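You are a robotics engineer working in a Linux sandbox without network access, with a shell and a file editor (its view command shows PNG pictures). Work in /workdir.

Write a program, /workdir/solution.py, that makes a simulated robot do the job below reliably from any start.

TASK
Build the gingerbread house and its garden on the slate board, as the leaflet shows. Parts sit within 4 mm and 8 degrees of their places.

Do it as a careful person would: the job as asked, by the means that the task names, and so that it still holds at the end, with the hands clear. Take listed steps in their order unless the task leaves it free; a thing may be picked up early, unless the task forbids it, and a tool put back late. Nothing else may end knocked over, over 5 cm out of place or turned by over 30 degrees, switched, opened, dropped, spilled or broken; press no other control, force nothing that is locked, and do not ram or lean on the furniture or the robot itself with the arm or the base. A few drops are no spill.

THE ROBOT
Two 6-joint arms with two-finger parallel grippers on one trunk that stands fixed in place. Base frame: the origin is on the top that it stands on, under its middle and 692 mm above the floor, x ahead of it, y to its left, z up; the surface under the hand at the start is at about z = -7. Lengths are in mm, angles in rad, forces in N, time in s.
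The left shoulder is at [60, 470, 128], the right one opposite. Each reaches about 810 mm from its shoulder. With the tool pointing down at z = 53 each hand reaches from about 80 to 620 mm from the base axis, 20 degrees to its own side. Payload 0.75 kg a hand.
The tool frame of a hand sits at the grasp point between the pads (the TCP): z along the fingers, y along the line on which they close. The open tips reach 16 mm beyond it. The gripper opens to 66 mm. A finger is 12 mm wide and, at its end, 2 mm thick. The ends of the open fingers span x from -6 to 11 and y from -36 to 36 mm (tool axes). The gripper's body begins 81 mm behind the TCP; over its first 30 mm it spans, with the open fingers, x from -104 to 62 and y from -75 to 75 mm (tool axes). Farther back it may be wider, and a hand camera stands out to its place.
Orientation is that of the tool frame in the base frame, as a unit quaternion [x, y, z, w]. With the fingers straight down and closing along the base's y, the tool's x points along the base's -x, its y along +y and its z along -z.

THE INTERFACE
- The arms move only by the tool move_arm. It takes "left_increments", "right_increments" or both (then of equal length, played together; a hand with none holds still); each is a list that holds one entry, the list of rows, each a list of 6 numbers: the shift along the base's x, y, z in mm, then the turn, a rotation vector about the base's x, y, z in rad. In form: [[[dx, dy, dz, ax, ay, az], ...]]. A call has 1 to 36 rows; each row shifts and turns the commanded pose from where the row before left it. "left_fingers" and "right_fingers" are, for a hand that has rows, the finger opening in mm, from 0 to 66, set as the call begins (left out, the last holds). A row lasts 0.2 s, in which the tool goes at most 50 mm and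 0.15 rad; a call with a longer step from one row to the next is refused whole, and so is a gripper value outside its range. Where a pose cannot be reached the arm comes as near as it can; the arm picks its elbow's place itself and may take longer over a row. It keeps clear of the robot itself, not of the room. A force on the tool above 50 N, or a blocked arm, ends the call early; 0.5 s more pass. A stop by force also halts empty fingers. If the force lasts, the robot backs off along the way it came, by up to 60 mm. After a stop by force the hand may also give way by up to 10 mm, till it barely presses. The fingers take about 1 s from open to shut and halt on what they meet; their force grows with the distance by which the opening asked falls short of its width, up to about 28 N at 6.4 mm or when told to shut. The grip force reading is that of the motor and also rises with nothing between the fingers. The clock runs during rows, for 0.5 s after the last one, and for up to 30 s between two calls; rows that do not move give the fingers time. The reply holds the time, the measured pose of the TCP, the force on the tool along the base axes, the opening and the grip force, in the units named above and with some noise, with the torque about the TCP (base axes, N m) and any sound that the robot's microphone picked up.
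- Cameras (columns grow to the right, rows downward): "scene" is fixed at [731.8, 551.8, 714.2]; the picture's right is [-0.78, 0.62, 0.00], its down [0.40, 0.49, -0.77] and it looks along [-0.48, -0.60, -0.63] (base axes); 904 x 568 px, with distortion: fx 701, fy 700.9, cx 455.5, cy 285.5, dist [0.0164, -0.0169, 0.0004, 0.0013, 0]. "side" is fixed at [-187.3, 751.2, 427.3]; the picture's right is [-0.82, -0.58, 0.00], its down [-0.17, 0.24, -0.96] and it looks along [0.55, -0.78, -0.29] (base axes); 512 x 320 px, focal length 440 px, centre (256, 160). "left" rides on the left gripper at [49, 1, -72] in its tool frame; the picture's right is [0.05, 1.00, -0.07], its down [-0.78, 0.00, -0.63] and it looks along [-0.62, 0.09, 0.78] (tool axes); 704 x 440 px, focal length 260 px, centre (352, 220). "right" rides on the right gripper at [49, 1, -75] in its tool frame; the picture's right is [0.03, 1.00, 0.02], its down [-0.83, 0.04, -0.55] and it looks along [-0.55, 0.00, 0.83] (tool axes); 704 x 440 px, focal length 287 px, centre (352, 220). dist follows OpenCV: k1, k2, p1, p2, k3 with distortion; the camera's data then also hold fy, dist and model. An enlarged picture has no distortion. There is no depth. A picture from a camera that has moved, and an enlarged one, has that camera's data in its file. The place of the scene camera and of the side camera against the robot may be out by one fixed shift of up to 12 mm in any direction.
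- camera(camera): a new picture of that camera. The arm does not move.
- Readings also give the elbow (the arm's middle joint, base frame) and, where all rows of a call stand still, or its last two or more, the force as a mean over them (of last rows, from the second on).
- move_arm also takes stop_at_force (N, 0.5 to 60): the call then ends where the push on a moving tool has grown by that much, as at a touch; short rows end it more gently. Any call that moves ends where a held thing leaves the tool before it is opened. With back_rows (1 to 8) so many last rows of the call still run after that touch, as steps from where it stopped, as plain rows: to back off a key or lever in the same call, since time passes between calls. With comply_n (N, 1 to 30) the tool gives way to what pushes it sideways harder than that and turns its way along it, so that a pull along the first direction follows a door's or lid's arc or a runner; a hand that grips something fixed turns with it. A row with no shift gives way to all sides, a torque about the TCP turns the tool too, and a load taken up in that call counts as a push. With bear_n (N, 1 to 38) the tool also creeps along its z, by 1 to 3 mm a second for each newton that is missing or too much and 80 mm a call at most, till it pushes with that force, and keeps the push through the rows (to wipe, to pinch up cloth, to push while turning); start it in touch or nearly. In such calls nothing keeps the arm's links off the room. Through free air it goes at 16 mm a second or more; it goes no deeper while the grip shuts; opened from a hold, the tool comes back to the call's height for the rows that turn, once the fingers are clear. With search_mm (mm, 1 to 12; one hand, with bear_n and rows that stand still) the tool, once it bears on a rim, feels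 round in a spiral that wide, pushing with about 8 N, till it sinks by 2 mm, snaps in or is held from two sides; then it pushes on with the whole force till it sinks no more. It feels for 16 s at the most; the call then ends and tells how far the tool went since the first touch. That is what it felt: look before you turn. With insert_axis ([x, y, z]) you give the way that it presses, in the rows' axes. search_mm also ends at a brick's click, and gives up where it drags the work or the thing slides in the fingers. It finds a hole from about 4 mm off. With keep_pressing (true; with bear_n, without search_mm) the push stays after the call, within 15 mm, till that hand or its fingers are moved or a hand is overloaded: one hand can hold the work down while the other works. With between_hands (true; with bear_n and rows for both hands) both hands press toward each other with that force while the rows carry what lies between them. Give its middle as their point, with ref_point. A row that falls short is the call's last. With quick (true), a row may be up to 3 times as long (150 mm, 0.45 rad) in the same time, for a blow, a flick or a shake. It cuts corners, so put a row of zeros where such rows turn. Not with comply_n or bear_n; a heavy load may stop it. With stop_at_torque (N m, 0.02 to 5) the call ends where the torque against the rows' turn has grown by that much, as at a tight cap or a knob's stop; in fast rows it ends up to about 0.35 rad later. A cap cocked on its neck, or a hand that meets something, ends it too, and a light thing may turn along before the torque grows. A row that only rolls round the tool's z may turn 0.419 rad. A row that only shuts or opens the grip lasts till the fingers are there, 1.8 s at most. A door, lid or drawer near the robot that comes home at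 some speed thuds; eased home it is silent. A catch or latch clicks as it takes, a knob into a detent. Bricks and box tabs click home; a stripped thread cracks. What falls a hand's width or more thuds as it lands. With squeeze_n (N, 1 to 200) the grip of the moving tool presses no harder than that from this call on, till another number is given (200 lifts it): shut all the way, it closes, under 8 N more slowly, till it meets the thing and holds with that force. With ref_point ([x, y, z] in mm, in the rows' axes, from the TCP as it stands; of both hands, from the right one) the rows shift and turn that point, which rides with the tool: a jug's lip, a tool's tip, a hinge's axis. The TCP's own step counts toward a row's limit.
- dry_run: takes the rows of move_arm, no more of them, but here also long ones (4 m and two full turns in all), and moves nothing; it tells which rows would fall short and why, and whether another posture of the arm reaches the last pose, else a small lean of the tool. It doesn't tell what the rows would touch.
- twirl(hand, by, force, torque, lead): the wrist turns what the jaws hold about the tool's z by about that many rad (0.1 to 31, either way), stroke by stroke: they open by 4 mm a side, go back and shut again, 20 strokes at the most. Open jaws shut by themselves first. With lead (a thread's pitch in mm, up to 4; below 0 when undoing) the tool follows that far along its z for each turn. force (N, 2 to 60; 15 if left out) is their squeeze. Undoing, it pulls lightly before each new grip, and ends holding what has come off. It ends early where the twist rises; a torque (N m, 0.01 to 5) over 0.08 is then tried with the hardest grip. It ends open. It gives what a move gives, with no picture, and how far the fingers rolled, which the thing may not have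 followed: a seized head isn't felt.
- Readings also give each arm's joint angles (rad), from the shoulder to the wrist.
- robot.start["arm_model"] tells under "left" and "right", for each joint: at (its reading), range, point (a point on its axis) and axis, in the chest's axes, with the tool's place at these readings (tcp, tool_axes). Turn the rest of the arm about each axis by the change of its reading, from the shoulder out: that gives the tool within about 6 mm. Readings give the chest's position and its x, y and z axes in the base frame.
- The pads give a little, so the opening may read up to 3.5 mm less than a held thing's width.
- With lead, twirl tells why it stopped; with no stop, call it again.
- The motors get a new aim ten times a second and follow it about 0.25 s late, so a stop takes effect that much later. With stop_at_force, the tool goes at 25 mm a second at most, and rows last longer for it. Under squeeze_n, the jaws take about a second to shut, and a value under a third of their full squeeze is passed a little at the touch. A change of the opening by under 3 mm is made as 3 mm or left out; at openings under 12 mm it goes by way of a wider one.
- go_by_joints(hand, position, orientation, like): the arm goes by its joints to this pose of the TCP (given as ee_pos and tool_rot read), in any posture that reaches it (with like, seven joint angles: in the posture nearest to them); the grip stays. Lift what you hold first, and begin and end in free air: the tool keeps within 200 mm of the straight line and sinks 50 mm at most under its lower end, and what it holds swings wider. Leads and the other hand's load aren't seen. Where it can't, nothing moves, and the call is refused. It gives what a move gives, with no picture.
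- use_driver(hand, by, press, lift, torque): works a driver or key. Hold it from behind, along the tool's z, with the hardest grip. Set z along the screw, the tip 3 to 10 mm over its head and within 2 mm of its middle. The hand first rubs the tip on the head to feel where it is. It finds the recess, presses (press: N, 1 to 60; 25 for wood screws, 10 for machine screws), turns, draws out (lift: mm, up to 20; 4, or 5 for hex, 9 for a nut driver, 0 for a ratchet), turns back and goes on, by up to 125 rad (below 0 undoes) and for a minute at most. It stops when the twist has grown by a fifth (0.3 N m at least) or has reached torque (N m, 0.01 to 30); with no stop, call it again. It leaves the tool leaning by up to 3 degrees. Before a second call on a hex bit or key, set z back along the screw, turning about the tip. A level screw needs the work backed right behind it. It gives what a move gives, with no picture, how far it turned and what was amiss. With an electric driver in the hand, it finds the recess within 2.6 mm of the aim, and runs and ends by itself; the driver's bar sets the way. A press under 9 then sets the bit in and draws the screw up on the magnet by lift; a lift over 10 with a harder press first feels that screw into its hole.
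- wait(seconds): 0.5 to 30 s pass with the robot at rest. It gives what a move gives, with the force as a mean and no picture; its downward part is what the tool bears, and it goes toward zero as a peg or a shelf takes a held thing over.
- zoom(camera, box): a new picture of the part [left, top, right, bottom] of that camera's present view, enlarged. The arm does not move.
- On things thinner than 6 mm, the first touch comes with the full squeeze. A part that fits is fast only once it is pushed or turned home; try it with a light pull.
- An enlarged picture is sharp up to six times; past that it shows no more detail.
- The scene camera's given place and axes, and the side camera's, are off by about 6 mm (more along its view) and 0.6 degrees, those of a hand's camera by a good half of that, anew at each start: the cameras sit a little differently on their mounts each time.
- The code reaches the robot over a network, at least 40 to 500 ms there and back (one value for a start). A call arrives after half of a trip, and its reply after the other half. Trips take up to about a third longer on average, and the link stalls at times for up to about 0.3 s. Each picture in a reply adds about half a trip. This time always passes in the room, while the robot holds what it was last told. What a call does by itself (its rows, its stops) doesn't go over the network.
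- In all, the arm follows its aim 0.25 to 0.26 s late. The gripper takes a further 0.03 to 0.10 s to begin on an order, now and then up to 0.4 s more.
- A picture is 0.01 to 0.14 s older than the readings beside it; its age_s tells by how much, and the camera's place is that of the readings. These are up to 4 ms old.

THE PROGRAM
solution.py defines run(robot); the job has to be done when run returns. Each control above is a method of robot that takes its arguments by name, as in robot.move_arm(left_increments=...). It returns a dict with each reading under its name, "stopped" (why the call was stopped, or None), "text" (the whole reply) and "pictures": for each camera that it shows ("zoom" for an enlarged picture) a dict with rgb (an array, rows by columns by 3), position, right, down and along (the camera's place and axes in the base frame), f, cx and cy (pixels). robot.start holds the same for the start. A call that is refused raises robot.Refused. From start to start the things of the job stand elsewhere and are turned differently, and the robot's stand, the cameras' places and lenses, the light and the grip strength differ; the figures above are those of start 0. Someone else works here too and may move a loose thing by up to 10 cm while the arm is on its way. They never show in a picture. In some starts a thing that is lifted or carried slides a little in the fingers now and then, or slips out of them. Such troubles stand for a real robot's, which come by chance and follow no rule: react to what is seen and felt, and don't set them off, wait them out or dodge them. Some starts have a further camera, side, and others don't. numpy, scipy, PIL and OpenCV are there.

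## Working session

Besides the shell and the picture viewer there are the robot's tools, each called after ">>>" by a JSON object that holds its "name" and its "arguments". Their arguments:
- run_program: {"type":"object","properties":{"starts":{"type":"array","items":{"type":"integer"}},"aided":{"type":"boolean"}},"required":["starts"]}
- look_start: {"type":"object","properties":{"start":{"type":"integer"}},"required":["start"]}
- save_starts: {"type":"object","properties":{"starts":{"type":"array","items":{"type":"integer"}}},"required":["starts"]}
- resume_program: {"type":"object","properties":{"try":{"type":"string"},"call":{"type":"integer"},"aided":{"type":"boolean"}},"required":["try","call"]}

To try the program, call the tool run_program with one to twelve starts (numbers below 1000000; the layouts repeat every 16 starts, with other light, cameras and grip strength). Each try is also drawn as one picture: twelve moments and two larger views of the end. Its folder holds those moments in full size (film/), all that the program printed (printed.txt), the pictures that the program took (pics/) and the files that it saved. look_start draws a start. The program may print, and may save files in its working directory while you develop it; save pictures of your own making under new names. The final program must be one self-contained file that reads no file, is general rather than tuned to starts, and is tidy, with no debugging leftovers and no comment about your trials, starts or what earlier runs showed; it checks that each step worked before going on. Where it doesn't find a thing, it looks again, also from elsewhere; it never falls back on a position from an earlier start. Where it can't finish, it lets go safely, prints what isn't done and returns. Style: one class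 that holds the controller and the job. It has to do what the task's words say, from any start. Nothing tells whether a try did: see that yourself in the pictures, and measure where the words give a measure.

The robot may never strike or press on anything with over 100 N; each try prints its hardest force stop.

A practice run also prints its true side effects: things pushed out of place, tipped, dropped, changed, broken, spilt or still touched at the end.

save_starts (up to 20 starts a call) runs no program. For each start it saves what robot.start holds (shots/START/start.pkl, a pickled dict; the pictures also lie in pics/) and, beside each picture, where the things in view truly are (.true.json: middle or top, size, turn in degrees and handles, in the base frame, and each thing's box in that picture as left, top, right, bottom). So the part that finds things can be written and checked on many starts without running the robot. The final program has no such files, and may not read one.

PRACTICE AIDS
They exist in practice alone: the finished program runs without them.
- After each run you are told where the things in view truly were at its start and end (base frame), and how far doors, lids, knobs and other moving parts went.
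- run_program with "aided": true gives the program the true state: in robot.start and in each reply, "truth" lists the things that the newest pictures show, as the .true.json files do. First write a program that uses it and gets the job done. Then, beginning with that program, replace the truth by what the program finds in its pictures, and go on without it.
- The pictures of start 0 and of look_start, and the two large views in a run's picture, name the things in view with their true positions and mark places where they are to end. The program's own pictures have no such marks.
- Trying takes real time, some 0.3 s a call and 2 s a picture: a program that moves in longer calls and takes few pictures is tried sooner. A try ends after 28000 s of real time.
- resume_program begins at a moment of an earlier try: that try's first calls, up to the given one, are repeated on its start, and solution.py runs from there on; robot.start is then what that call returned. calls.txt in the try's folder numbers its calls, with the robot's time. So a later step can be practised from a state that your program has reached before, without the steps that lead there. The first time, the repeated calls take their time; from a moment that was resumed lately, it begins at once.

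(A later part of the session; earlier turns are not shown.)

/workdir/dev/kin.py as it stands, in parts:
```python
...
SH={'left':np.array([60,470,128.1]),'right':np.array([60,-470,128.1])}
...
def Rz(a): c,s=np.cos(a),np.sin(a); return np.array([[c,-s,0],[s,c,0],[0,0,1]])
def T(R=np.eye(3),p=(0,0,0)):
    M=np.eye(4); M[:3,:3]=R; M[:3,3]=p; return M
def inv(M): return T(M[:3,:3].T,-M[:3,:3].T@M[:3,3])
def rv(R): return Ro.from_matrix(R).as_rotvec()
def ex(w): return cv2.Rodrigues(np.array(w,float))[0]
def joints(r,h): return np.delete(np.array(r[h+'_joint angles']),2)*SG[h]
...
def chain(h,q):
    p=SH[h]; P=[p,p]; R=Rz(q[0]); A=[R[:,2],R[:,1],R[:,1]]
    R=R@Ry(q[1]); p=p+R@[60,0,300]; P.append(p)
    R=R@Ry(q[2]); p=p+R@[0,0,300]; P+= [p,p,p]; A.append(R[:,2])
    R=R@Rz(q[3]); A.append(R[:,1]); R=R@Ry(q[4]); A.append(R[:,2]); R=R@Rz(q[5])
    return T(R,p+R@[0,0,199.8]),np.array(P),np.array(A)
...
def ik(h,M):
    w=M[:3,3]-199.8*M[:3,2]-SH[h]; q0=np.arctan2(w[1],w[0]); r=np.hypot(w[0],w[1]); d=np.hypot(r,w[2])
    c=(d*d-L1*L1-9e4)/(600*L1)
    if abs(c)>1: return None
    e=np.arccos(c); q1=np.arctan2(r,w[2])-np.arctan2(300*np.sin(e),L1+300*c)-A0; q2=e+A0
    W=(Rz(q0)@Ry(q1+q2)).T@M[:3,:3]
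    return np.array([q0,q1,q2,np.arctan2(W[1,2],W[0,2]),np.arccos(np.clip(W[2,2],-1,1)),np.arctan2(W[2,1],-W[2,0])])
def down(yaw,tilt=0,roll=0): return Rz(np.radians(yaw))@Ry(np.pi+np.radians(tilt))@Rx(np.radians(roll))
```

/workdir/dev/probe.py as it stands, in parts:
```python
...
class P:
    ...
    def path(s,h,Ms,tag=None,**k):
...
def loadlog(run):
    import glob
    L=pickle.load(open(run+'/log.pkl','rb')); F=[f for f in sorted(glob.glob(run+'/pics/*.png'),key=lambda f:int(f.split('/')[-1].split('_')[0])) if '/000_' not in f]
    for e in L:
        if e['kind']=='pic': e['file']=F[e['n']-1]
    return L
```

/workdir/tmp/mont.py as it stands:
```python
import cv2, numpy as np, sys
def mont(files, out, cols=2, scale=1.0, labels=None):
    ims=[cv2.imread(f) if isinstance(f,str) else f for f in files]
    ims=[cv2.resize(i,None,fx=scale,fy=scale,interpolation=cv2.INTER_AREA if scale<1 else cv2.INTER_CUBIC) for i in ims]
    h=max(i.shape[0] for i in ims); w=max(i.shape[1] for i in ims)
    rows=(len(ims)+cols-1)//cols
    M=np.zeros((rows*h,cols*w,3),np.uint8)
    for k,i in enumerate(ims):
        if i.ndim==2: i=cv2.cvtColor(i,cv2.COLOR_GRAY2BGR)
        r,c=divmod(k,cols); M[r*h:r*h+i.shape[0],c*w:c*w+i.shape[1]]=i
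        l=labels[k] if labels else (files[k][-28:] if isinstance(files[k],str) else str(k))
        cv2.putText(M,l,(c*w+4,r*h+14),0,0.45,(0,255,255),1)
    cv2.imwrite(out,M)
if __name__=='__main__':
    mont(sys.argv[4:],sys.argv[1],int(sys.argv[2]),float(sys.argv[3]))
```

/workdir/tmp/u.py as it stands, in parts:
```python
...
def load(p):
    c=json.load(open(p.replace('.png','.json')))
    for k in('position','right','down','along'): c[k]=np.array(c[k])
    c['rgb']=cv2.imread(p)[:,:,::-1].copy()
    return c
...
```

```bash
cd /workdir; cat > tmp/fr.py <<'E'
import sys; sys.path[:0]=['dev','tmp']
from probe import *
from scipy.optimize import least_squares
np.set_printoptions(precision=1,suppress=True,linewidth=200)
def grav(h,q):
    M,P,A=chain(h,q); z=np.array([0,0,-1.])
    pts=[((P[1]+P[2])/2,2),((P[2]+P[3])/2,3),(P[3]+M[:3,2]*90,6)]
    return np.array([[A[j]@np.cross(p-P[j],z)*(j<n) for j in range(6)] for p,n in pts])/1000
for run in ('runs/005_start6','runs/005_start11'):
  L=loadlog(run)
  for h in SH:
    D=L[0]['cmd'][h][:3,:3].T@down(0)
    E=[e for e in L if e['kind']=='move' and e['hand']==h]; E=[L[0]]+E
    def qcs(p0): return np.array([ik(h,T(e['cmd'][h][:3,:3]@D,e['cmd'][h][:3,3]+p0)) for e in E])
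    Q=np.array([joints(e['r'],h) for e in E]); G=np.array([np.array([0.8,0.75,0.9])@grav(h,q) for q in Q])*9.81
    qc=qcs(np.zeros(3)); dq=np.diff(qc,axis=0,prepend=qc[:1]); m=np.abs(dq)>[.02,.08,.04,.02,.02,.02]; sg=np.sign(dq)
    def res(x):
        e=(Q-qcs(x[:3]))*1000
        return ((e-(x[3:9]*G-sg*(x[9:15]+np.r_[0,x[15:17],0,0,0]*np.abs(G))))/[1,2,2,1,1,1])[m]
    o=least_squares(res,np.zeros(17)); x=o.x
    print(run,h,'p0',x[:3],'sag',x[3:9],'fr',x[9:15],x[15:],'rms',np.std(o.fun))
    e=(Q-qcs(x[:3]))*1000
    print('start err',e[0])
    if h=='right' and '11' in run:
        for i in range(19): print(sg[i]*m[i],e[i],G[i])
        for i in range(19,len(E)): print(E[i]['tag'],sg[i][0],e[i],E[i]['r'][h+'_ft_force'],E[i]['r'][h+'_wrist_torque'])
E
python3 tmp/fr.py
```

```text
runs/005_start6 left p0 [ 2.  -2.3  5.9] sag [-97.4   1.5   4.7  19.7  38.5  72.8] fr [ 1.4  2.4 19.1  2.1  1.4  3.2] [ 2.1 -3.4] rms 4.744408166036506
start err [ 0.1  1.4 20.  -0.  -8.1  2.1]
runs/005_start6 right p0 [ 0.8 -0.5  8.2] sag [-46.2   3.1   1.   13.2  42.5   2.1] fr [ 2.6  9.9 -3.   4.9 -1.4  4.1] [1.  2.2] rms 5.421361207257424
start err [ 2.7  9.7 11.4 -2.  -5.7  0.7]
runs/005_start11 left p0 [ 1.3 -1.7  8. ] sag [ 332.7    1.4    4.2   -4.    27.2 -315.9] fr [  1.4   1.1 178.    6.5   9.1   1.8] [  2.5 -43.5] rms 6.5481470198667555
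start err [  0.1  -1.6  30.3  -0.  -14.3   2.1]
runs/005_start11 right p0 [1.9 0.5 6.6] sag [-64.2   3.5   2.4  18.5  34.7   0. ] fr [  2.2  -2.6 -29.9   2.7   3.9   3.2] [ 3.6 10.3] rms 4.849636642509591
start err [ 2.1  5.8 17.   0.  -9.4  1.1]
[0. 0. 0. 0. 0. 0.] [ 2.1  5.8 17.   0.  -9.4  1.1] [ 0.   5.6  3.7  0.  -0.  -0. ]
[-1. -1.  1.  0.  1. -1.] [ 1.4 17.8  3.4  4.5 -8.8 -1.1] [ 0.   3.1  3.7 -0.  -0.  -0. ]
[ 1.  1. -1.  1. -1. -1.] [-2.2  5.1  6.5 -3.5 14.   4.7] [ 0.   7.   3.8 -0.2  0.  -0. ]
[ 1. -1.  1. -1. -1.  1.] [ -4.2  40.1  -6.1  11.8  13.5 -13.7] [ 0.   5.8  3.8  0.   0.2 -0. ]
[ 1.  1. -1.  1.  1.  1.] [ -1.   -2.7  23.5   0.5 -16.3  -8.6] [ 0.   7.1  3.6 -0.  -0.1  0. ]
[-1. -1.  1. -1. -1. -1.] [ 4.1 32.2 -4.8  4.1 14.2 -2.3] [0.  4.4 4.  0.1 0.3 0. ]
[ 1.  1. -1.  1.  1.  1.] [ -2.7  -2.9  23.4  -0.9 -12.1  -7.7] [ 0.   6.6  3.6 -0.1 -0.1 -0. ]
[ 1.  0.  1. -1. -1. -1.] [-1.5  3.5 -3.2  6.5  8.8  0.3] [ 0.   6.8  3.7  0.1 -0.   0. ]
[ 1.  0. -0. -1.  1.  1.] [-1.5 -2.7 11.8 10.7 -9.5 -8.2] [ 0.   6.9  3.6  0.3 -0.1 -0. ]
[-1.  1. -1.  1.  1. -1.] [ 1.  -4.3 29.1  2.8 -9.1  3.5] [ 0.   8.4  3.4 -0.1 -0.2 -0. ]
[ 1. -0.  1. -1. -1.  1.] [  0.9  38.   14.6   4.6 -10.8  -6.3] [ 0.   8.3  3.5  0.2 -0.3  0. ]
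[-1. -1.  1.  1. -1. -1.] [ 1.7 22.8  8.8 -0.2 -3.3 -4.8] [ 0.   4.4  3.7 -0.3  0.   0. ]
[ 1.  1. -1.  1.  1.  1.] [  1.9  -5.3  23.7 -12.  -12.6  -2.9] [ 0.   7.7  3.7 -0.3  0.   0. ]
[-1. -1.  1. -1. -1. -1.] [ 1.  37.8 -0.7  4.8  2.5  3.1] [ 0.   6.2  3.6 -0.2 -0.1 -0. ]
[ 1.  1. -1. -1.  1. -1.] [-1.9 11.6 -0.3 10.5 11.5  2.7] [ 0.   7.6  3.7  0.2 -0.1 -0. ]
[ 0.  0. -1.  1. -1.  1.] [ 5.7  1.7 17.8 -9.1 -7.3  1. ] [ 0.   7.7  3.7 -0.   0.   0. ]
[ 1.  1. -1. -1.  1. -1.] [-3.8 11.1  0.  11.2  8.3  0.3] [ 0.   8.2  3.5  0.4 -0.1 -0. ]
[-1. -1.  1.  1. -1.  1.] [ 6.2 41.8 -9.9  6.7 12.2 -2.7] [0.  5.6 3.8 0.3 0.1 0. ]
[-1.  1. -1.  1.  1.  1.] [  2.5  -1.6  20.5   5.1 -11.   -3. ] [ 0.   6.9  3.5 -0.  -0.1 -0. ]
step 1.0 [ -0.1  -5.5  17.2   6.2 -13.9  -5.2] [-2.6, -5.5, 0.8] [0.04, -0.09, 0.06]
step 1.0 [ -1.6  -5.3  14.    3.3 -16.9  -1.3] [-1.4, -2.8, 1.4] [0.14, -0.08, 0.04]
step 1.0 [ -2.1  -4.1  10.8   5.4 -14.8  -4.4] [-0.8, -2.8, 1.9] [0.23, -0.15, -0.02]
step 1.0 [-1.6  1.1  7.5  0.4 -8.8 -7.5] [-3.2, -5.7, -0.4] [0.27, -0.14, 0.01]
step 1.0 [  0.9  -2.7   6.3  -0.5 -10.7   1.4] [1.2, 0.4, 4.1] [0.01, -0.06, 0.02]
step 1.0 [ -0.6  -3.6   8.1   3.6 -13.7  -1.7] [0.8, 0.6, 3.4] [0.11, -0.13, 0.03]
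step 1.0 [ -2.1  -1.4   6.8   2.7 -12.6  -4.8] [0.9, 1.1, 3.7] [0.2, -0.2, 0.05]
step 1.0 [ -0.6  -2.2   8.6   0.8 -12.5  -7.9] [1.1, 1.7, 3.6] [0.05, -0.12, 0.04]
step -1.0 [ 0.9  1.6 11.8  3.7 -7.6 -4.8] [0.1, -1.1, 1.8] [-0.18, 0.12, 0.01]
step -1.0 [ 2.4  5.4 15.1  5.6 -7.7 -1.7] [-0.4, 0.3, 1.5] [-0.2, 0.2, 0.02]
step -1.0 [ 3.9  9.3 18.3  6.5 -4.7  1.4] [-4.5, -7.0, -1.3] [0.0, 0.03, -0.02]
step -1.0 [ 3.4 13.1 19.5  5.4 -5.8  4.5] [-3.5, -7.5, -2.9] [-0.02, 0.07, -0.01]
step -1.0 [ 1.9 16.9 22.8  8.4 -5.8  4.6] [-3.9, -4.4, -2.0] [-0.17, 0.1, -0.02]
step -1.0 [ 3.4 20.7 21.   4.3 -8.9  0.7] [-0.3, 0.9, -1.5] [-0.17, 0.15, -0.05]
step -1.0 [ 2.9 24.5 20.2  4.2 -6.9  3.8] [-0.3, -1.5, -3.9] [-0.1, 0.13, -0.04]
step -1.0 [ 2.5 28.4 22.5  7.1 -8.   5. ] [-1.8, -1.4, -4.5] [-0.22, 0.17, -0.02]
step -1.0 [ 3.  32.2 18.7  8.  -5.1  0.1] [-2.5, -0.3, -5.6] [0.02, 0.06, -0.05]
step -1.0 [ 2.5 36.  17.9  5.9 -9.1  1.2] [2.5, 5.8, -3.3] [-0.23, 0.16, -0.04]
step -1.0 [ 2.  39.8 19.2  4.8 -6.2  4.3] [0.3, 1.5, -5.5] [-0.05, 0.08, -0.01]
step -1.0 [ 1.5 38.6 19.4  7.7 -4.2  5.4] [1.8, 3.7, -4.3] [-0.26, 0.12, 0.0]
step -1.0 [ 2.  38.4 20.6  9.6 -5.3 -0.5] [-0.6, -0.2, -5.1] [-0.17, 0.14, -0.05]
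step -1.0 [ 3.6 37.3 18.9  7.5 -7.3  2.6] [2.4, 3.8, -4.0] [-0.22, 0.19, -0.03]
step 1.0 [  2.   33.4  15.6   4.6 -10.3  -0.5] [0.6, 1.4, -5.2] [0.24, -0.17, 0.01]
step 1.0 [ 0.5 29.6 12.4  2.7 -8.2 -3.6] [-1.1, 0.0, -4.4] [0.21, -0.2, 0.0]
step 1.0 [ -1.   25.8   9.2   3.8 -11.2  -6.7] [4.0, 7.3, -2.0] [0.11, -0.12, 0.05]
step 1.0 [ -2.5  22.    5.9   3.9 -10.1  -3.8] [3.4, 6.1, -0.2] [0.19, -0.2, 0.04]
step 1.0 [ -4.   18.2  12.7   5.  -13.1  -5.9] [4.4, 7.2, 1.0] [-0.04, 0.06, -0.01]
step 1.0 [ -2.5  14.4  11.5   3.1 -15.   -7. ] [2.8, 2.4, 0.3] [0.19, -0.11, 0.03]
step 1.0 [ -0.1  10.5  10.2   0.2 -13.9   0.8] [2.8, 6.0, 2.2] [0.08, -0.05, 0.03]
step 1.0 [ -1.6   6.7  10.    3.3 -13.9  -2.3] [-0.1, 0.2, 1.0] [0.18, -0.18, 0.04]
step 1.0 [ -2.1   2.9   8.8   0.4 -14.8  -4.4] [2.7, 2.8, 3.1] [0.13, -0.11, 0.05]
step 1.0 [ -1.6  -0.9   7.5   2.4 -12.8  -7.5] [1.1, 2.1, 2.1] [0.17, -0.15, 0.03]
step 1.0 [ -3.1  -2.7   4.3   4.5 -10.7  -1.6] [-0.3, 0.3, 2.9] [0.25, -0.11, 0.03]
step 1.0 [-0.6  0.4  6.1  3.6 -7.7 -2.7] [-2.7, -6.4, 0.8] [0.22, -0.21, 0.03]
step 1.0 [-1.1  1.6  6.8  5.7 -9.6 -4.8] [-1.0, -3.1, 2.4] [0.27, -0.2, 0.03]
step 1.0 [ -2.6  -2.2  11.6   2.8 -12.5  -0.9] [2.3, 1.5, 2.9] [0.0, -0.02, 0.02]
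rep 0.0 [ -3.6  -2.2   6.6   4.8 -13.5  -7.9] [1.5, 1.1, 4.2] [0.23, -0.1, 0.02]
rep 0.0 [ -3.6  -4.2  10.6   4.8 -17.5  -3.9] [1.1, 0.4, 3.4] [0.27, -0.12, 0.04]
rep 0.0 [ -2.6  -4.2   8.6   2.8 -13.5  -0.9] [-0.2, 0.8, 2.2] [0.29, -0.17, 0.06]
rep 0.0 [ -2.6  -4.2   6.6   2.8 -13.5  -3.9] [0.2, 1.0, 4.7] [0.23, -0.17, 0.01]
rep 0.0 [ 3.4 41.8 17.6  7.8 -1.5  1.1] [-0.1, 0.6, -5.9] [-0.16, 0.14, -0.03]
rep 0.0 [ 1.4 41.8 17.6  7.8 -3.5 -0.9] [0.7, 1.4, -5.6] [-0.21, 0.17, 0.02]
rep 0.0 [ 3.4 41.8 15.6  6.8 -3.5  3.1] [0.8, 1.6, -5.0] [-0.09, 0.13, 0.02]
rep 0.0 [ 3.4 43.8 11.6  6.8 -1.5  5.1] [1.4, 5.0, -4.5] [-0.23, 0.15, -0.02]
None -1.0 [ 6.4 19.8  2.4  4.5 -8.8 -3.1] [8.0, 6.1, 5.2] [0.19, -0.22, 0.03]
```

```bash
cd /workdir
cat > dev/vis0.py <<'E'
import numpy as np, cv2
from kin import *
from types import SimpleNamespace as NS
def unit(v): return v/np.linalg.norm(v,axis=-1,keepdims=True)
def prism(poly,thick,frame=np.eye(4),stuff=0,bevel=0.6,step=2.5):
    """polygon in x-z, extruded in y"""
    poly=np.array(poly,float)
    if cv2.contourArea(poly.astype(np.float32),True)<0: poly=poly[::-1]
    V=np.insert(poly,1,0,axis=1); D=np.roll(V,-1,0)-V; Ln=np.linalg.norm(D,axis=1); D=D/Ln[:,None]; Y=np.array([0,1.,0]); N=np.cross(Y,D)
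    E=[]
    for i in range(len(V)):
        n=max(1,int(Ln[i]/step))
        for a in (np.arange(n)+.5)/n:
            for sd in(-1,1): E.append([V[i]+D[i]*Ln[i]*a+Y*sd*thick/2,D[i],N[i],Y*sd])
        if N[i-1]@D[i]<-0.1:
            n=max(1,int(thick/step))
            for a in (np.arange(n)+.5)/n: E.append([V[i]+Y*thick*(a-.5),Y,N[i-1],N[i]])
    E=np.array(E)@frame[:3,:3].T; E[:,0]+=frame[:3,3]
    lo=np.r_[poly[:,0].min(),-thick/2,poly[:,1].min()]; hi=np.r_[poly[:,0].max(),thick/2,poly[:,1].max()]
    mask=None
    if abs(cv2.contourArea(poly.astype(np.float32))-(hi-lo)[0]*(hi-lo)[2])>1e-2:
        mask=np.zeros((int((hi-lo)[2]*4)+2,int((hi-lo)[0]*4)+2),np.uint8)
        cv2.fillPoly(mask,[np.round(((poly-lo[::2])*4-.5)*16).astype(np.int32)],1,shift=4)
    return NS(edges=E,lo=lo,hi=hi,mask=mask,back=inv(frame),stuff=stuff,bevel=bevel)
def box(c,size,R=np.eye(3),**k):
    a,b=size[0]/2,size[2]/2
    return prism([(-a,-b),(a,-b),(a,b),(-a,b)],size[1],T(R,c),**k)
def hit(pr,o,d):
    o=pr.back[:3,:3]@o+pr.back[:3,3]; d=d@pr.back[:3,:3].T+1e-12
    a=(pr.lo-o)/d; b=(pr.hi-o)/d; t0=np.minimum(a,b).max(1); t1=np.maximum(a,b).min(1)
    t=np.full(len(d),np.inf); m=np.flatnonzero((t0<t1)&(t1>0))
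    if pr.mask is None: t[m]=t0[m]
    elif len(m):
        ts=t0[m,None]+(t1-t0)[m,None]*np.linspace(.001,.999,12)
        p=((o+ts[...,None]*d[m,None]-pr.lo)*4).astype(int)
        t[m]=np.where(pr.mask[p[...,2],p[...,0]]>0,ts,np.inf).min(1)
    return t
def shape(prs): return NS(prisms=prs,edges=np.concatenate([p.edges for p in prs]),stuff=np.concatenate([[p.stuff]*len(p.edges) for p in prs]),bevel=np.concatenate([[p.bevel]*len(p.edges) for p in prs]))
def outline(sh,o,idx=None):
    P,D,A,B=sh.edges.transpose(1,0,2); v=unit(P-o)
    if idx is None: idx=np.flatnonzero(((A*v).sum(1)*(B*v).sum(1)<0)&(np.abs((D*v).sum(1))<0.95))
    P,D,A,B,v=P[idx],D[idx],A[idx],B[idx],v[idx]; n=unit(np.cross(D,v)); n*=np.sign((n*(A+B)).sum(1))[:,None]
    r=sh.bevel[idx,None]
    return idx,P+r*(n-(A+B)/(1+(A*B).sum(1))[:,None]),n
def campose(c): 
    U,_,Vt=np.linalg.svd(np.array([c['right'],c['down'],c['along']]).T); return T(U@Vt,c['position'])
def pix(c,Pc): return Pc[...,:2]/Pc[...,2:]*c['f']+[c['cx']-.5,c['cy']-.5]
def measure(c,uv,n2,stuff,rad):
    s=np.arange(-rad-3,rad+3.01,0.5); tg=np.c_[-n2[:,1],n2[:,0]]
    if 'f32' not in c: c['f32']=cv2.GaussianBlur(c['rgb'].astype(np.float32),(0,0),0.7)
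    pr=0
    for k in(-1.5,0,1.5):
        g=((uv+k*tg)[:,None]+s[None,:,None]*n2[:,None]).astype(np.float32); pr=pr+cv2.remap(c['f32'],g[...,0],g[...,1],cv2.INTER_LINEAR)/3
    G=np.linalg.norm(pr[:,4:]-pr[:,:-4],axis=2)[:,3:-3]; s=s[6:-6]
    ins,out=pr[:,2:-10],pr[:,10:-2]
    a,b,cc=G[:,:-2],G[:,1:-1],G[:,2:]; peak=(b>a)&(b>=cc); pos=s+0.25*(a-cc)/np.minimum(a-2*b+cc,-1e-6)*peak
    lum=np.log((ins.sum(2)+45)/(out.sum(2)+45)); og=lambda x:np.log((x[...,0]+8)/(x[...,2]+8))
    st=stuff[:,None]
    w=np.where(st==0,(og(ins)-og(out))/0.5,np.where(st==1,lum/0.6,np.where(st==2,-lum/0.6,b/40)))
    return pos,np.clip(w,0,1)**2*peak*np.clip(b/15,0,1)
def visible(sh,C,c,others=(),mask=None):
    o=C[:3,3]; idx,P,n=outline(sh,o); Ci=inv(C); Pc=P@Ci[:3,:3].T+Ci[:3,3]; uv=pix(c,Pc); H,W=c['rgb'].shape[:2]
    ok=(Pc[:,2]>10)&(uv>6).all(1)&(uv<[W-6,H-6]).all(1)
    idx,P,n,uv=idx[ok],P[ok],n[ok],uv[ok]
    d=P+n*1.2-o; t=np.min([hit(p,o,d) for p in list(sh.prisms)+list(others)],0); ok=(t-1)*np.linalg.norm(d,axis=1)>-1.5
    if mask is not None: ok&=mask[uv[:,1].astype(int),uv[:,0].astype(int)]==0
    return idx[ok],((t-1)*np.linalg.norm(d,axis=1))[ok]
def lin(sh,C,c,idx):
    _,P,n=outline(sh,C[:3,3],idx); Ci=inv(C); Pc=P@Ci[:3,:3].T+Ci[:3,3]; nc=n@Ci[:3,:3].T
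    k=np.hypot(nc[:,0],nc[:,1]); g=nc*(c['f']/Pc[:,2]/k)[:,None]
    return pix(c,Pc),nc[:,:2]/k[:,None],-np.c_[g,np.cross(Pc,g)]
def track(sh,C,c,rads=(6,3,2),mask=None,prior=None,others=()):
    for rad in rads:
        idx,gap=visible(sh,C,c,others,mask); idx=idx[(gap>2)|(sh.stuff[idx]!=1)]
        uv,n2,J=lin(sh,C,c,idx); pos,w=measure(c,uv,n2,sh.stuff[idx],rad); x=np.zeros(6)
        for sg in np.geomspace(rad*.6,.6,6):
            ww=w*np.exp(-.5*((pos-(J@x)[:,None])/sg)**2); S=ww.sum(1); z=(ww*pos).sum(1)/(S+1e-9); W=S/(S+0.1)
            x=np.linalg.solve((J*W[:,None]).T@J+np.diag([1e-2]*3+[100]*3 if prior is None else prior),J.T@(W*z))
        C=C@T(ex(x[3:]),x[:3])
    return C,NS(idx=idx,uv=uv+n2*z[:,None],pred=uv+n2*(J@x)[:,None],n2=n2,W=W,res=z-J@x)
def draw(c,m,k=2):
    im=cv2.resize(c['rgb'][:,:,::-1],None,fx=k,fy=k,interpolation=cv2.INTER_CUBIC)
    for p,w in zip(m.pred,m.W): cv2.circle(im,tuple(np.round((p+.5)*k*16-8).astype(int).tolist()),12,(0,255,0) if w>.5 else (0,0,255),-1,cv2.LINE_AA,4)
    return im
BP=dict(th=8,wx=48,wy=42,tx=110,ty=-52,mx=-42,my=-62,fx=68,fy=-108,lw=71.5,lt=29.5,lm=16.5,lf=41.5,gap=10,bar=5,ln=14,h=11,ew=18,et=5,eh=11,sh=0,bev=1.2,bx=300,by=250,bb=0.8)
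def board(**k):
    p=NS(**{**BP,**k}); prs=[box((0,0,-p.th/2),(p.bx,p.by,p.th),stuff=2,step=7.7,bevel=p.bb)]; cs=[]
    for x,y,a,l in[(-p.wx,p.wy,90,p.lw),(p.wx,p.wy,90,p.lw),(-p.tx,p.ty,0,p.lt),(p.tx,p.ty,0,p.lt),(p.mx,p.my,0,p.lm),(-p.fx,p.fy,0,p.lf),(p.fx,p.fy,0,p.lf)]:
        for b in(0,180):
            R=Rz(np.radians(a+b)); o=np.array([x,y,0]); cs.append(o+R@[l-3,0,8])
            prs.append(box(o+R@[l+p.et/2,0,p.eh/2],(p.et,p.ew,p.eh),R,stuff=1,step=4.1,bevel=p.bev))
            for sd in(-1,1): prs.append(box(o+R@[l-p.ln/2+p.sh,sd*(p.gap+p.bar)/2,p.h/2],(p.ln,p.bar,p.h),R,stuff=1,step=4.1,bevel=p.bev))
    s=shape(prs); s.clips=np.array(cs); return s
E
cat > tmp/pnp.py <<'E'
import sys; sys.path[:0]=['dev','tmp']
from probe import *; from vis0 import *; from mont import mont
from u import load
np.set_printoptions(precision=1,suppress=True,linewidth=200)
def blobs(c,k):
    g=np.log(cv2.GaussianBlur(c['rgb'].min(2).astype(np.float32),(0,0),1)+10)
    k=int(k)|1
    th=g-cv2.morphologyEx(g,cv2.MORPH_OPEN,np.ones((k,k)))
    n,l,st,ce=cv2.connectedComponentsWithStats((th>0.9).astype(np.uint8))
    return ce[1:][(st[1:,4]>k*k*0.08)&(st[1:,2]<2.5*k)&(st[1:,3]<2.5*k)]
def coarse(sh,C,c):
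    Pc=sh.clips@inv(C)[:3,:3].T+inv(C)[:3,3]; k=20*c['f']/np.median(Pc[:,2]); b=blobs(c,k)
    rb=unit(np.c_[(b-[c['cx'],c['cy']])/c['f'],np.ones(len(b))]); rm=unit(Pc); best=(0,np.eye(3)); tol=k/c['f']*.3
    pairs=[(i,j) for i in range(14) for j in range(len(b)) if rm[i]@rb[j]>np.cos(.17)]
    for i,j in pairs:
        R0=ex(np.cross(rm[i],rb[j]))
        for a in np.arange(-.14,.141,.02):
            R=ex(rb[j]*a)@R0; d=np.linalg.norm((rm@R.T)[:,None]-rb,axis=2).min(1); s=np.exp(-.5*(d/tol)**2).sum()
            if s>best[0]: best=(s,R)
    return C@T(best[1].T),best[0]
if __name__=='__main__':
  sh=board(); out=[]; ims=[]
  for run in sys.argv[1:]:
    L=loadlog(run); tb=[t for e in L if e['kind']=='pic' for t in e['truth'] if t['name']=='slate board'][0]
    s=(tb['size'][0]+tb['size'][1])/550; B=T(Rz(np.radians(tb['yaw'])),np.array(tb['centre'])-[0,0,1.5])
    for e in L:
        if e['kind']!='pic' or (e['cam']=='scene' and e['box'] is None): continue
        c=load(e['file']); C=inv(B)@campose(c); C[:3,3]/=s
        C1,sc=coarse(sh,C,c); C2,m=track(sh,C1,c,(8,4,3,2))
        good=m.W>.5
        if e['tag'] in(None,'cal'): print(e['file'],round(sc,1),len(m.W),good.sum(),m.res[good].std().round(2),(C2-C)[:3,3],np.degrees(rv(C[:3,:3].T@C2[:3,:3])))
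        if e['tag'] in(None,'cal') and e['n']%8==2: ims.append(draw(c,m,1.3))
        c.pop('rgb'); c.pop('f32'); out.append(dict(run=run,e=e,c=c,C=C2,m=m,B=B,s=s))
  pickle.dump(out,open('tmp/pnp.pkl','wb')); mont(ims[:4],'tmp/a.png',2,0.85)
E
time python3 tmp/pnp.py runs/005_start6 runs/005_start11
```

```text
runs/005_start6/pics/004_zoom.png 9.0 382 167 0.44 [ 13.1 -10.    8. ] [-0.4  0.2 -0.1]
runs/005_start6/pics/006_left.png 12.9 367 268 0.59 [-2.7  7.1 -0.3] [ 1.7  0.7 -0.6]
runs/005_start6/pics/009_left.png 12.9 369 276 0.55 [2.5 7.7 1.8] [ 1.2 -0.4 -2.1]
runs/005_start6/pics/011_left.png 13.1 337 242 0.58 [-0.4  8.1  0.1] [ 1.7 -0.  -1.3]
runs/005_start6/pics/014_left.png 11.5 346 210 0.55 [-3.6  1.6 -4.9] [-1.7  0.2 -1.7]
runs/005_start6/pics/016_left.png 9.3 312 189 0.5 [2.1 5.3 0.5] [ 1.2 -0.2 -2. ]
runs/005_start6/pics/019_left.png 11.2 367 221 0.57 [-5.3  3.4 -5. ] [-2.1  0.3 -1.2]
runs/005_start6/pics/021_left.png 11.6 358 242 0.54 [ 1.1  3.6 -1.5] [ 0.4 -0.2 -2.5]
runs/005_start6/pics/024_left.png 13.3 354 290 0.5 [-0.6  4.3 -3.6] [-0.8 -0.8 -2. ]
runs/005_start6/pics/026_left.png 11.5 364 259 0.54 [ 2.8  0.3 -0.2] [-0.9 -0.3 -2. ]
runs/005_start6/pics/029_left.png 13.3 340 246 0.52 [-2.9  8.  -0. ] [ 1.7  0.6 -0.8]
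runs/005_start6/pics/031_left.png 11.7 379 282 0.55 [2.4 3.4 0.4] [-0.  -0.6 -2.1]
runs/005_start6/pics/034_left.png 13.0 346 261 0.53 [ 0.1  3.7 -3.6] [-1.3 -0.8 -1.8]
runs/005_start6/pics/036_left.png 12.1 342 216 0.53 [-3.3 -1.1 -3.1] [-1.8  0.5 -1. ]
runs/005_start6/pics/039_left.png 13.0 335 227 0.54 [-0.6  8.6  0.1] [ 1.7  1.4 -1.6]
runs/005_start6/pics/042_left.png 11.7 374 249 0.56 [-4.2  2.  -5.7] [-1.8  1.1 -1.8]
runs/005_start6/pics/044_left.png 13.2 354 281 0.52 [ 1.1  4.  -2. ] [-0.4 -0.9 -1.9]
runs/005_start6/pics/149_right.png 10.1 353 251 0.48 [ 2.3 -2.1 -4. ] [-6.   1.9 -0.8]
runs/005_start6/pics/151_right.png 10.1 356 243 0.53 [2.7 6.7 8.5] [ 3.7 -0.6  2.5]
runs/005_start6/pics/154_right.png 9.9 370 243 0.47 [ 3.   0.8 -4.6] [-4.6 -2.1  0.4]
runs/005_start6/pics/156_right.png 10.6 341 196 0.54 [ 5.1  2.5 -7.4] [-6.   0.3 -0.7]
runs/005_start6/pics/158_right.png 11.5 352 241 0.54 [ 1.7 -1.  -5. ] [-4.7  2.8  2.3]
runs/005_start6/pics/160_right.png 10.8 353 256 0.48 [ 5.6  2.9 -7.8] [-6.   1.1 -0.4]
runs/005_start6/pics/163_right.png 8.5 376 241 0.54 [ 3.8  7.5 10.5] [5.1 0.8 1.2]
runs/005_start6/pics/165_right.png 11.2 359 240 0.53 [ 7.   4.7 -6.3] [-5.  -2.3 -0.6]
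runs/005_start6/pics/168_right.png 7.2 365 238 0.45 [ 3.3 -2.4 -1. ] [-4.6 -2.3 -2.6]
runs/005_start6/pics/170_right.png 11.0 377 255 0.44 [ 1.9 -0.5 -4.1] [-4.5 -1.9  0.8]
runs/005_start6/pics/172_right.png 10.0 365 248 0.51 [3.5 3.  1. ] [-0.9  6.3  2.1]
runs/005_start6/pics/175_right.png 11.6 348 230 0.53 [ 3.6 -0.9 -6. ] [-5.8  1.8  0.7]
runs/005_start6/pics/177_right.png 10.2 373 281 0.49 [-3.  -1.1  1.1] [-4.4  3.3  2.7]
runs/005_start6/pics/179_right.png 10.0 335 209 0.51 [-2.2 -2.1 -2. ] [-5.4  2.8  1.1]
runs/005_start6/pics/181_right.png 11.8 346 224 0.57 [ 5.2  2.4 -7.5] [-6.1  1.4 -0.9]
runs/005_start6/pics/184_right.png 10.7 332 236 0.51 [7.4 2.6 9.2] [ 5.3  0.4 -1.7]
runs/005_start11/pics/004_zoom.png 13.3 376 207 0.53 [ 8.2 -1.8 -2. ] [-0.3  0.5  0.1]
runs/005_start11/pics/006_left.png 13.1 396 303 0.52 [-0.5 10.5 -6.2] [1.6 2.2 3.1]
runs/005_start11/pics/008_left.png 10.4 318 197 0.52 [-0.6 11.  -3.4] [1.2 2.  3.1]
runs/005_start11/pics/011_left.png 9.8 370 225 0.5 [ 0.  13.8  0.2] [2.  0.3 3.1]
runs/005_start11/pics/013_left.png 11.7 395 293 0.52 [ 2.4  8.5 -2.7] [ 3.4 -0.3  1.1]
runs/005_start11/pics/015_left.png 11.7 375 266 0.56 [ 1.3 10.3 -3.2] [3.  1.2 2.1]
runs/005_start11/pics/018_left.png 11.4 360 203 0.55 [-0.7  6.2 -3.2] [ 1.  -2.4 -0.5]
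runs/005_start11/pics/021_left.png 10.8 356 214 0.65 [-3.9 13.5 -4.8] [-1.3  0.8  3.6]
runs/005_start11/pics/023_left.png 9.7 282 185 0.52 [ -1.8   6.  -10.3] [-1.6  1.4  3.8]
runs/005_start11/pics/026_left.png 12.2 359 251 0.53 [ 2.7  8.2 -3.6] [ 1.4 -3.   0.2]
runs/005_start11/pics/028_left.png 11.3 369 241 0.59 [ 0.8  9.2 -3.9] [3.3 0.7 2.7]
runs/005_start11/pics/031_left.png 9.5 330 182 0.55 [ 4.6  6.9 -3.1] [ 3.5 -0.5  0.6]
runs/005_start11/pics/033_left.png 11.6 362 234 0.58 [ 4.1  8.9 -4.4] [ 0.7 -3.5  1. ]
runs/005_start11/pics/036_left.png 8.3 298 196 0.54 [ -3.5   8.3 -10. ] [-2.7  0.1  3.1]
runs/005_start11/pics/038_left.png 12.1 330 218 0.56 [-2.6  9.6 -6.2] [-0.4  2.   3.5]
runs/005_start11/pics/041_left.png 11.6 361 240 0.56 [ 1.8  9.9 -1.9] [ 1.4 -2.6  0.4]
runs/005_start11/pics/044_left.png 10.1 295 201 0.62 [ -0.3   4.2 -11.9] [-3.6  0.1  1.9]
runs/005_start11/pics/147_right.png 9.3 361 216 0.51 [ 3.2 -0.4  2.4] [ 1.5 -0.6 -0.2]
runs/005_start11/pics/149_right.png 8.2 334 193 0.58 [ 0.7 -2.2  4.3] [ 0.9 -0.5 -1. ]
runs/005_start11/pics/151_right.png 9.2 291 153 0.51 [-3.1 -5.4  1.5] [-1.1  0.1 -0.1]
runs/005_start11/pics/154_right.png 9.0 377 241 0.5 [ 1.6 -2.2  3.8] [ 1.1 -0.5 -0.9]
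runs/005_start11/pics/156_right.png 8.9 327 188 0.54 [-1.  -3.   1.8] [-0.8 -0.3 -0.2]
runs/005_start11/pics/158_right.png 10.3 339 197 0.53 [ 1.2 -3.3  3.4] [ 0.5 -1.1 -0.9]
runs/005_start11/pics/161_right.png 8.6 296 148 0.52 [-0.4 -6.5  2.2] [-0.9 -0.7 -0.6]
runs/005_start11/pics/163_right.png 9.9 345 212 0.52 [ 1.9 -4.3  3.3] [ 0.1 -1.6 -0.3]
runs/005_start11/pics/165_right.png 8.1 313 148 0.5 [-2.8 -6.3  1.2] [-1.1  0.4  0.3]
runs/005_start11/pics/168_right.png 7.8 368 220 0.54 [ 1.9 -5.7  2. ] [-0.2 -1.1 -1. ]
runs/005_start11/pics/170_right.png 10.1 312 196 0.52 [-3.2 -0.   1.8] [0.  1.1 0.8]
runs/005_start11/pics/173_right.png 9.4 333 196 0.56 [-0.1 -3.5  1.9] [ 0.4 -1.  -0.9]
runs/005_start11/pics/175_right.png 9.7 341 198 0.57 [-0.8 -2.6  4.6] [ 0.8 -0.9 -0.5]
runs/005_start11/pics/178_right.png 8.9 298 183 0.48 [-3.9 -2.5  3.7] [0.1 1.3 0.9]
runs/005_start11/pics/180_right.png 10.4 350 221 0.57 [ 1.1 -2.5  5.1] [ 0.5 -1.3 -0.4]
runs/005_start11/pics/182_right.png 10.1 358 235 0.52 [ 0.9 -1.4  4.6] [ 0.3 -0.9 -0.9]
real	0m13.876s
user	0m13.530s
sys	0m0.312s
```

View /workdir/tmp/a.png

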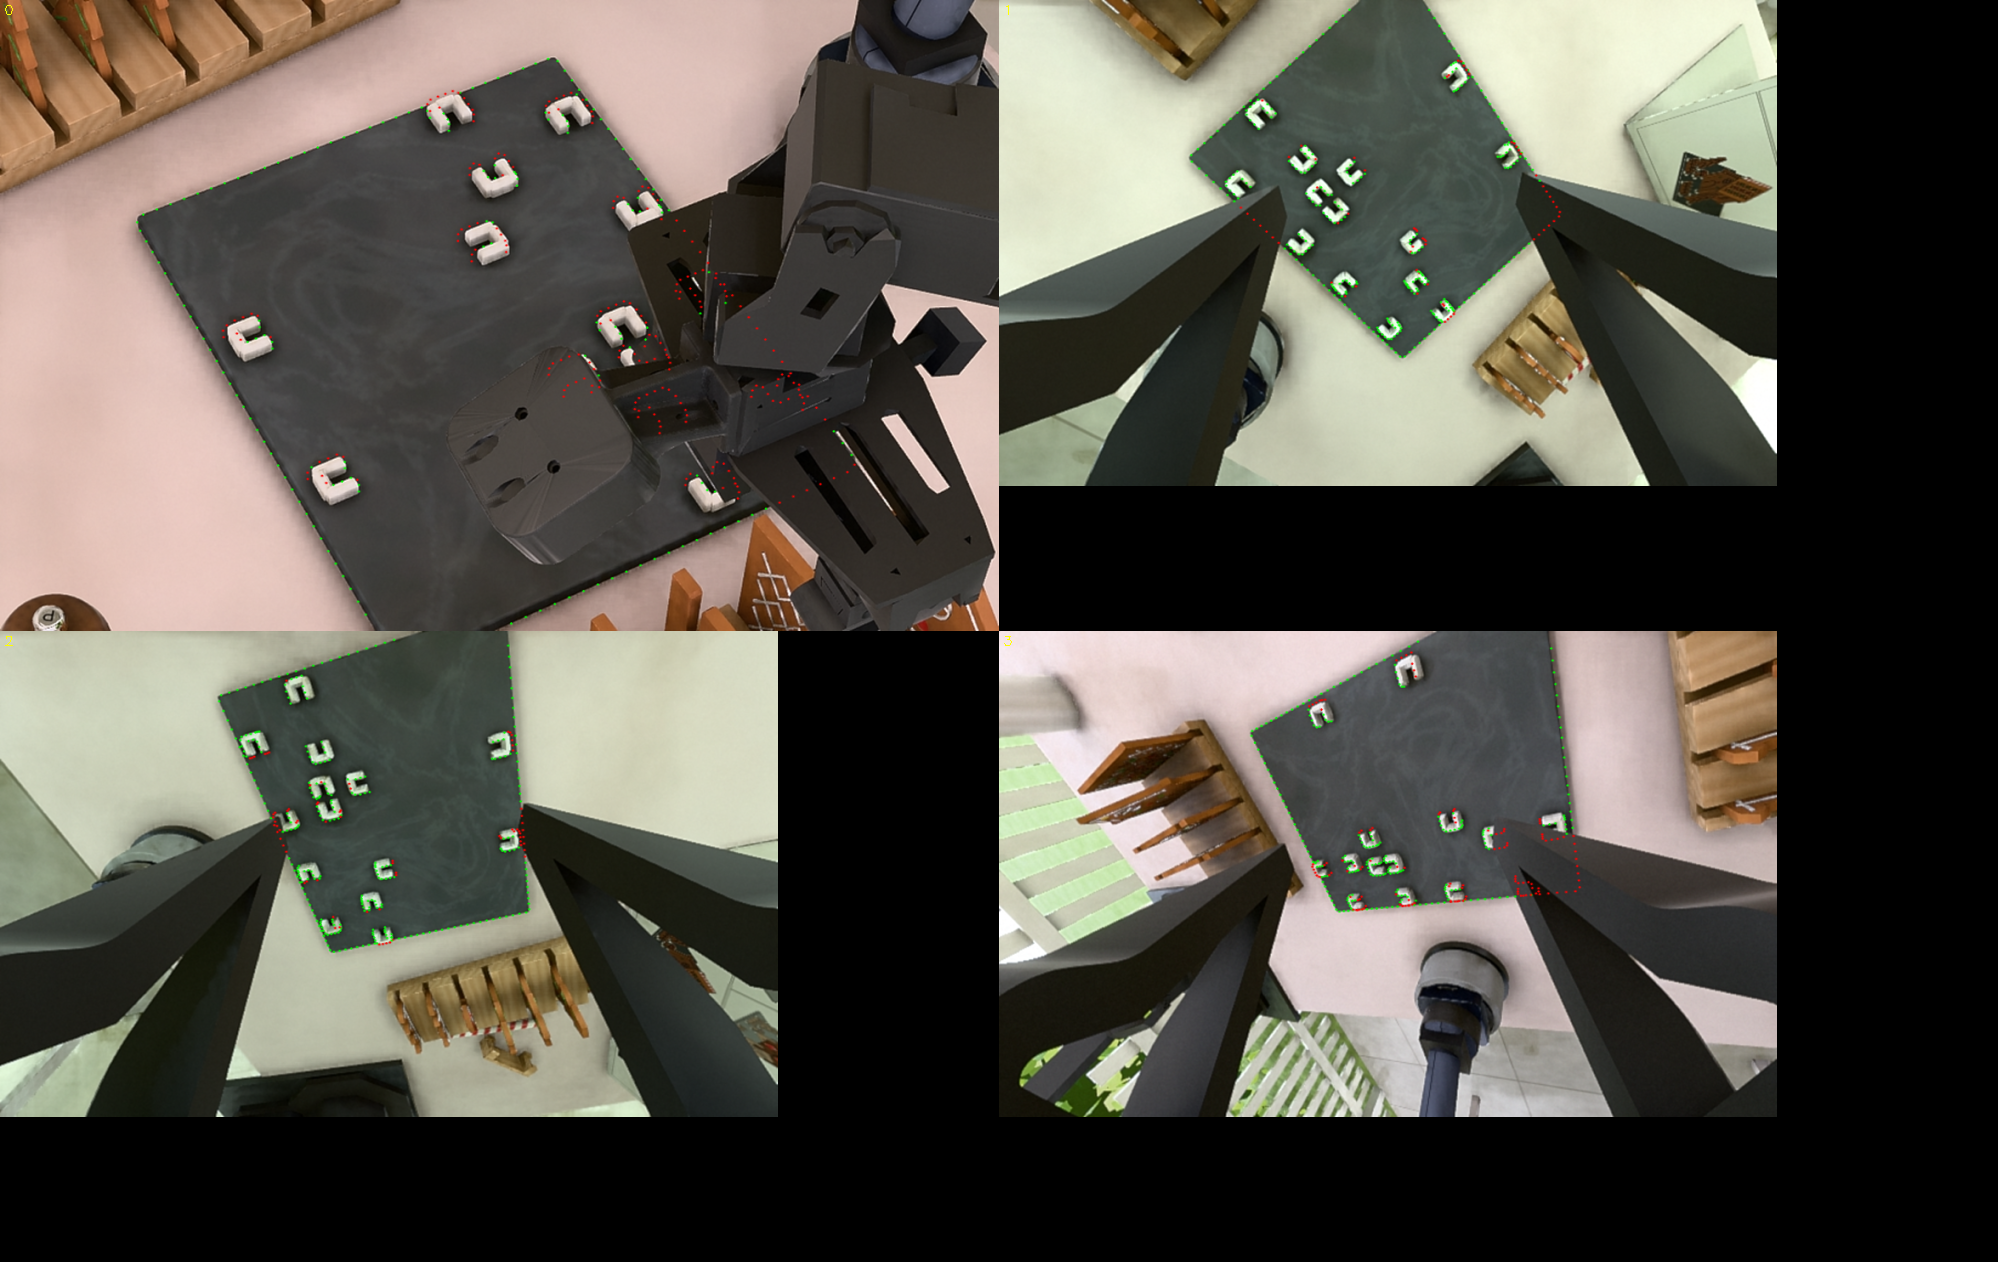

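```bash
cd /workdir; cat > tmp/fitshape.py <<'E'
import sys; sys.path[:0]=['dev','tmp']
from pnp import *
def fitshape(make,par,views,keys,its=((8,6),(5,4),(3,3),(2,2),(2,2)),bias=True):
    """views: list of [c,C,mask]"""
    par=dict(par)
    for r0,rad in its:
        sh=make(**par); shs=[make(**{**par,k:par[k]+1e-3}) for k in keys]; nk=len(keys)
        H=np.eye(nk+3)*0.5; g=np.zeros(nk+3); tot=[]
        for v in views:
            c=v[0]; v[1],m=track(sh,v[1],c,(r0,),mask=v[2]); C=v[1]; idx=m.idx
            uv,n2,J=lin(sh,C,c,idx); pos,w=measure(c,uv,n2,sh.stuff[idx],rad)
            ww=w*np.exp(-.5*(pos/(rad*.5))**2); S=ww.sum(1); z=(ww*pos).sum(1)/(S+1e-9); W=S/(S+.1)
            if c['f']<400: W=W*.3
            K=np.array([((lin(s2,C,c,idx)[0]-uv)*n2).sum(1)/1e-3 for s2 in shs]).T
            K=np.c_[K,(sh.stuff[idx,None]==np.arange(3))*bias]
            A=np.c_[K,J]; N=(A*W[:,None]).T@A; b=A.T@(W*z); X=N[:-6,-6:]@np.linalg.inv(N[-6:,-6:]+np.diag([1e-2]*3+[100]*3))
            H+=N[:-6,:-6]-X@N[-6:,:-6]; g+=b[:-6]-X@b[-6:]; tot.append((W.sum(),(W*z*z).sum()))
        x=np.linalg.solve(H,g)
        for k,d in zip(keys,x): par[k]+=d
        tot=np.sum(tot,0); print(round(tot[0]),np.sqrt(tot[1]/tot[0]).round(3),'bias',x[nk:].round(2).tolist())
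    print({k:round(float(par[k]),2) for k in keys})
    return par
if __name__=='__main__':
    O=pickle.load(open('tmp/pnp.pkl','rb')); views=[[load(o['e']['file']),o['C'],None] for o in O if o['e']['tag'] in(None,'cal')]
    for f,ce,yaw,s in[('runs/004_start0/pics/004_zoom.png',[302,-55,0.5],-90,.9635),('runs/004_start0/pics/005_zoom.png',[302,-55,.5],-90,.9635),('runs/003_start13/pics/008_zoom.png',[221,67,-.5],-173,1.007)]+[(f'runs/004_start0/pics/{n}.png',[302,-55,0.5],-90,.9635) for n in('017_left','027_left','164_right','144_right')]:
        c=load(f); C=inv(T(Rz(np.radians(yaw)),ce))@campose(c); C[:3,3]/=s
        C,m=track(board(),coarse(board(),C,c)[0],c,(16,8,4)); print(f,(m.W>.5).mean()); views.append([c,C,None])
    par=fitshape(board,BP,views,[k for k in BP if k!='bx'])
    par=fitshape(board,par,views,[k for k in BP if k!='bx'])
    c,C,_=views[-6]; C,m=track(board(**par),C,c,(2,)); cv2.imwrite('tmp/a.png',draw(c,m,1.5))
E
time python3 tmp/fitshape.py
```

```text
runs/004_start0/pics/004_zoom.png 0.5211640211640212
runs/004_start0/pics/005_zoom.png 0.43010752688172044
runs/003_start13/pics/008_zoom.png 0.4796747967479675
runs/004_start0/pics/017_left.png 0.5375375375375375
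runs/004_start0/pics/027_left.png 0.555956678700361
runs/004_start0/pics/164_right.png 0.4883720930232558
runs/004_start0/pics/144_right.png 0.5473684210526316
6718 1.458 bias [0.0, -0.13, -0.59]
7196 0.554 bias [0.0, -0.17, -0.55]
7255 0.452 bias [0.0, -0.14, -0.51]
7290 0.417 bias [0.0, -0.07, -0.47]
8164 0.406 bias [0.0, -0.08, -0.49]
{'th': 8.24, 'wx': 47.98, 'wy': 40.0, 'tx': 109.89, 'ty': -51.87, 'mx': -42.01, 'my': -61.84, 'fx': 67.94, 'fy': -107.82, 'lw': 70.35, 'lt': 28.38, 'lm': 14.44, 'lf': 40.39, 'gap': 6.87, 'bar': 6.63, 'ln': 16.89, 'h': 8.98, 'ew': 19.91, 'et': 5.79, 'eh': 9.25, 'sh': 5.71, 'bev': 2.48, 'by': 250.04, 'bb': 0.51}
8537 0.709 bias [0.0, -0.26, -0.57]
8575 0.543 bias [0.0, -0.18, -0.54]
8455 0.476 bias [0.0, -0.13, -0.53]
8304 0.413 bias [0.0, -0.07, -0.49]
8254 0.41 bias [0.0, -0.07, -0.49]
{'th': 8.27, 'wx': 47.98, 'wy': 40.0, 'tx': 109.89, 'ty': -51.87, 'mx': -42.0, 'my': -61.84, 'fx': 67.93, 'fy': -107.82, 'lw': 70.34, 'lt': 28.36, 'lm': 14.43, 'lf': 40.38, 'gap': 6.86, 'bar': 6.63, 'ln': 16.91, 'h': 8.96, 'ew': 19.92, 'et': 5.8, 'eh': 9.23, 'sh': 5.74, 'bev': 2.48, 'by': 250.04, 'bb': 0.54}
real	0m14.446s
user	0m14.145s
sys	0m0.433s
```

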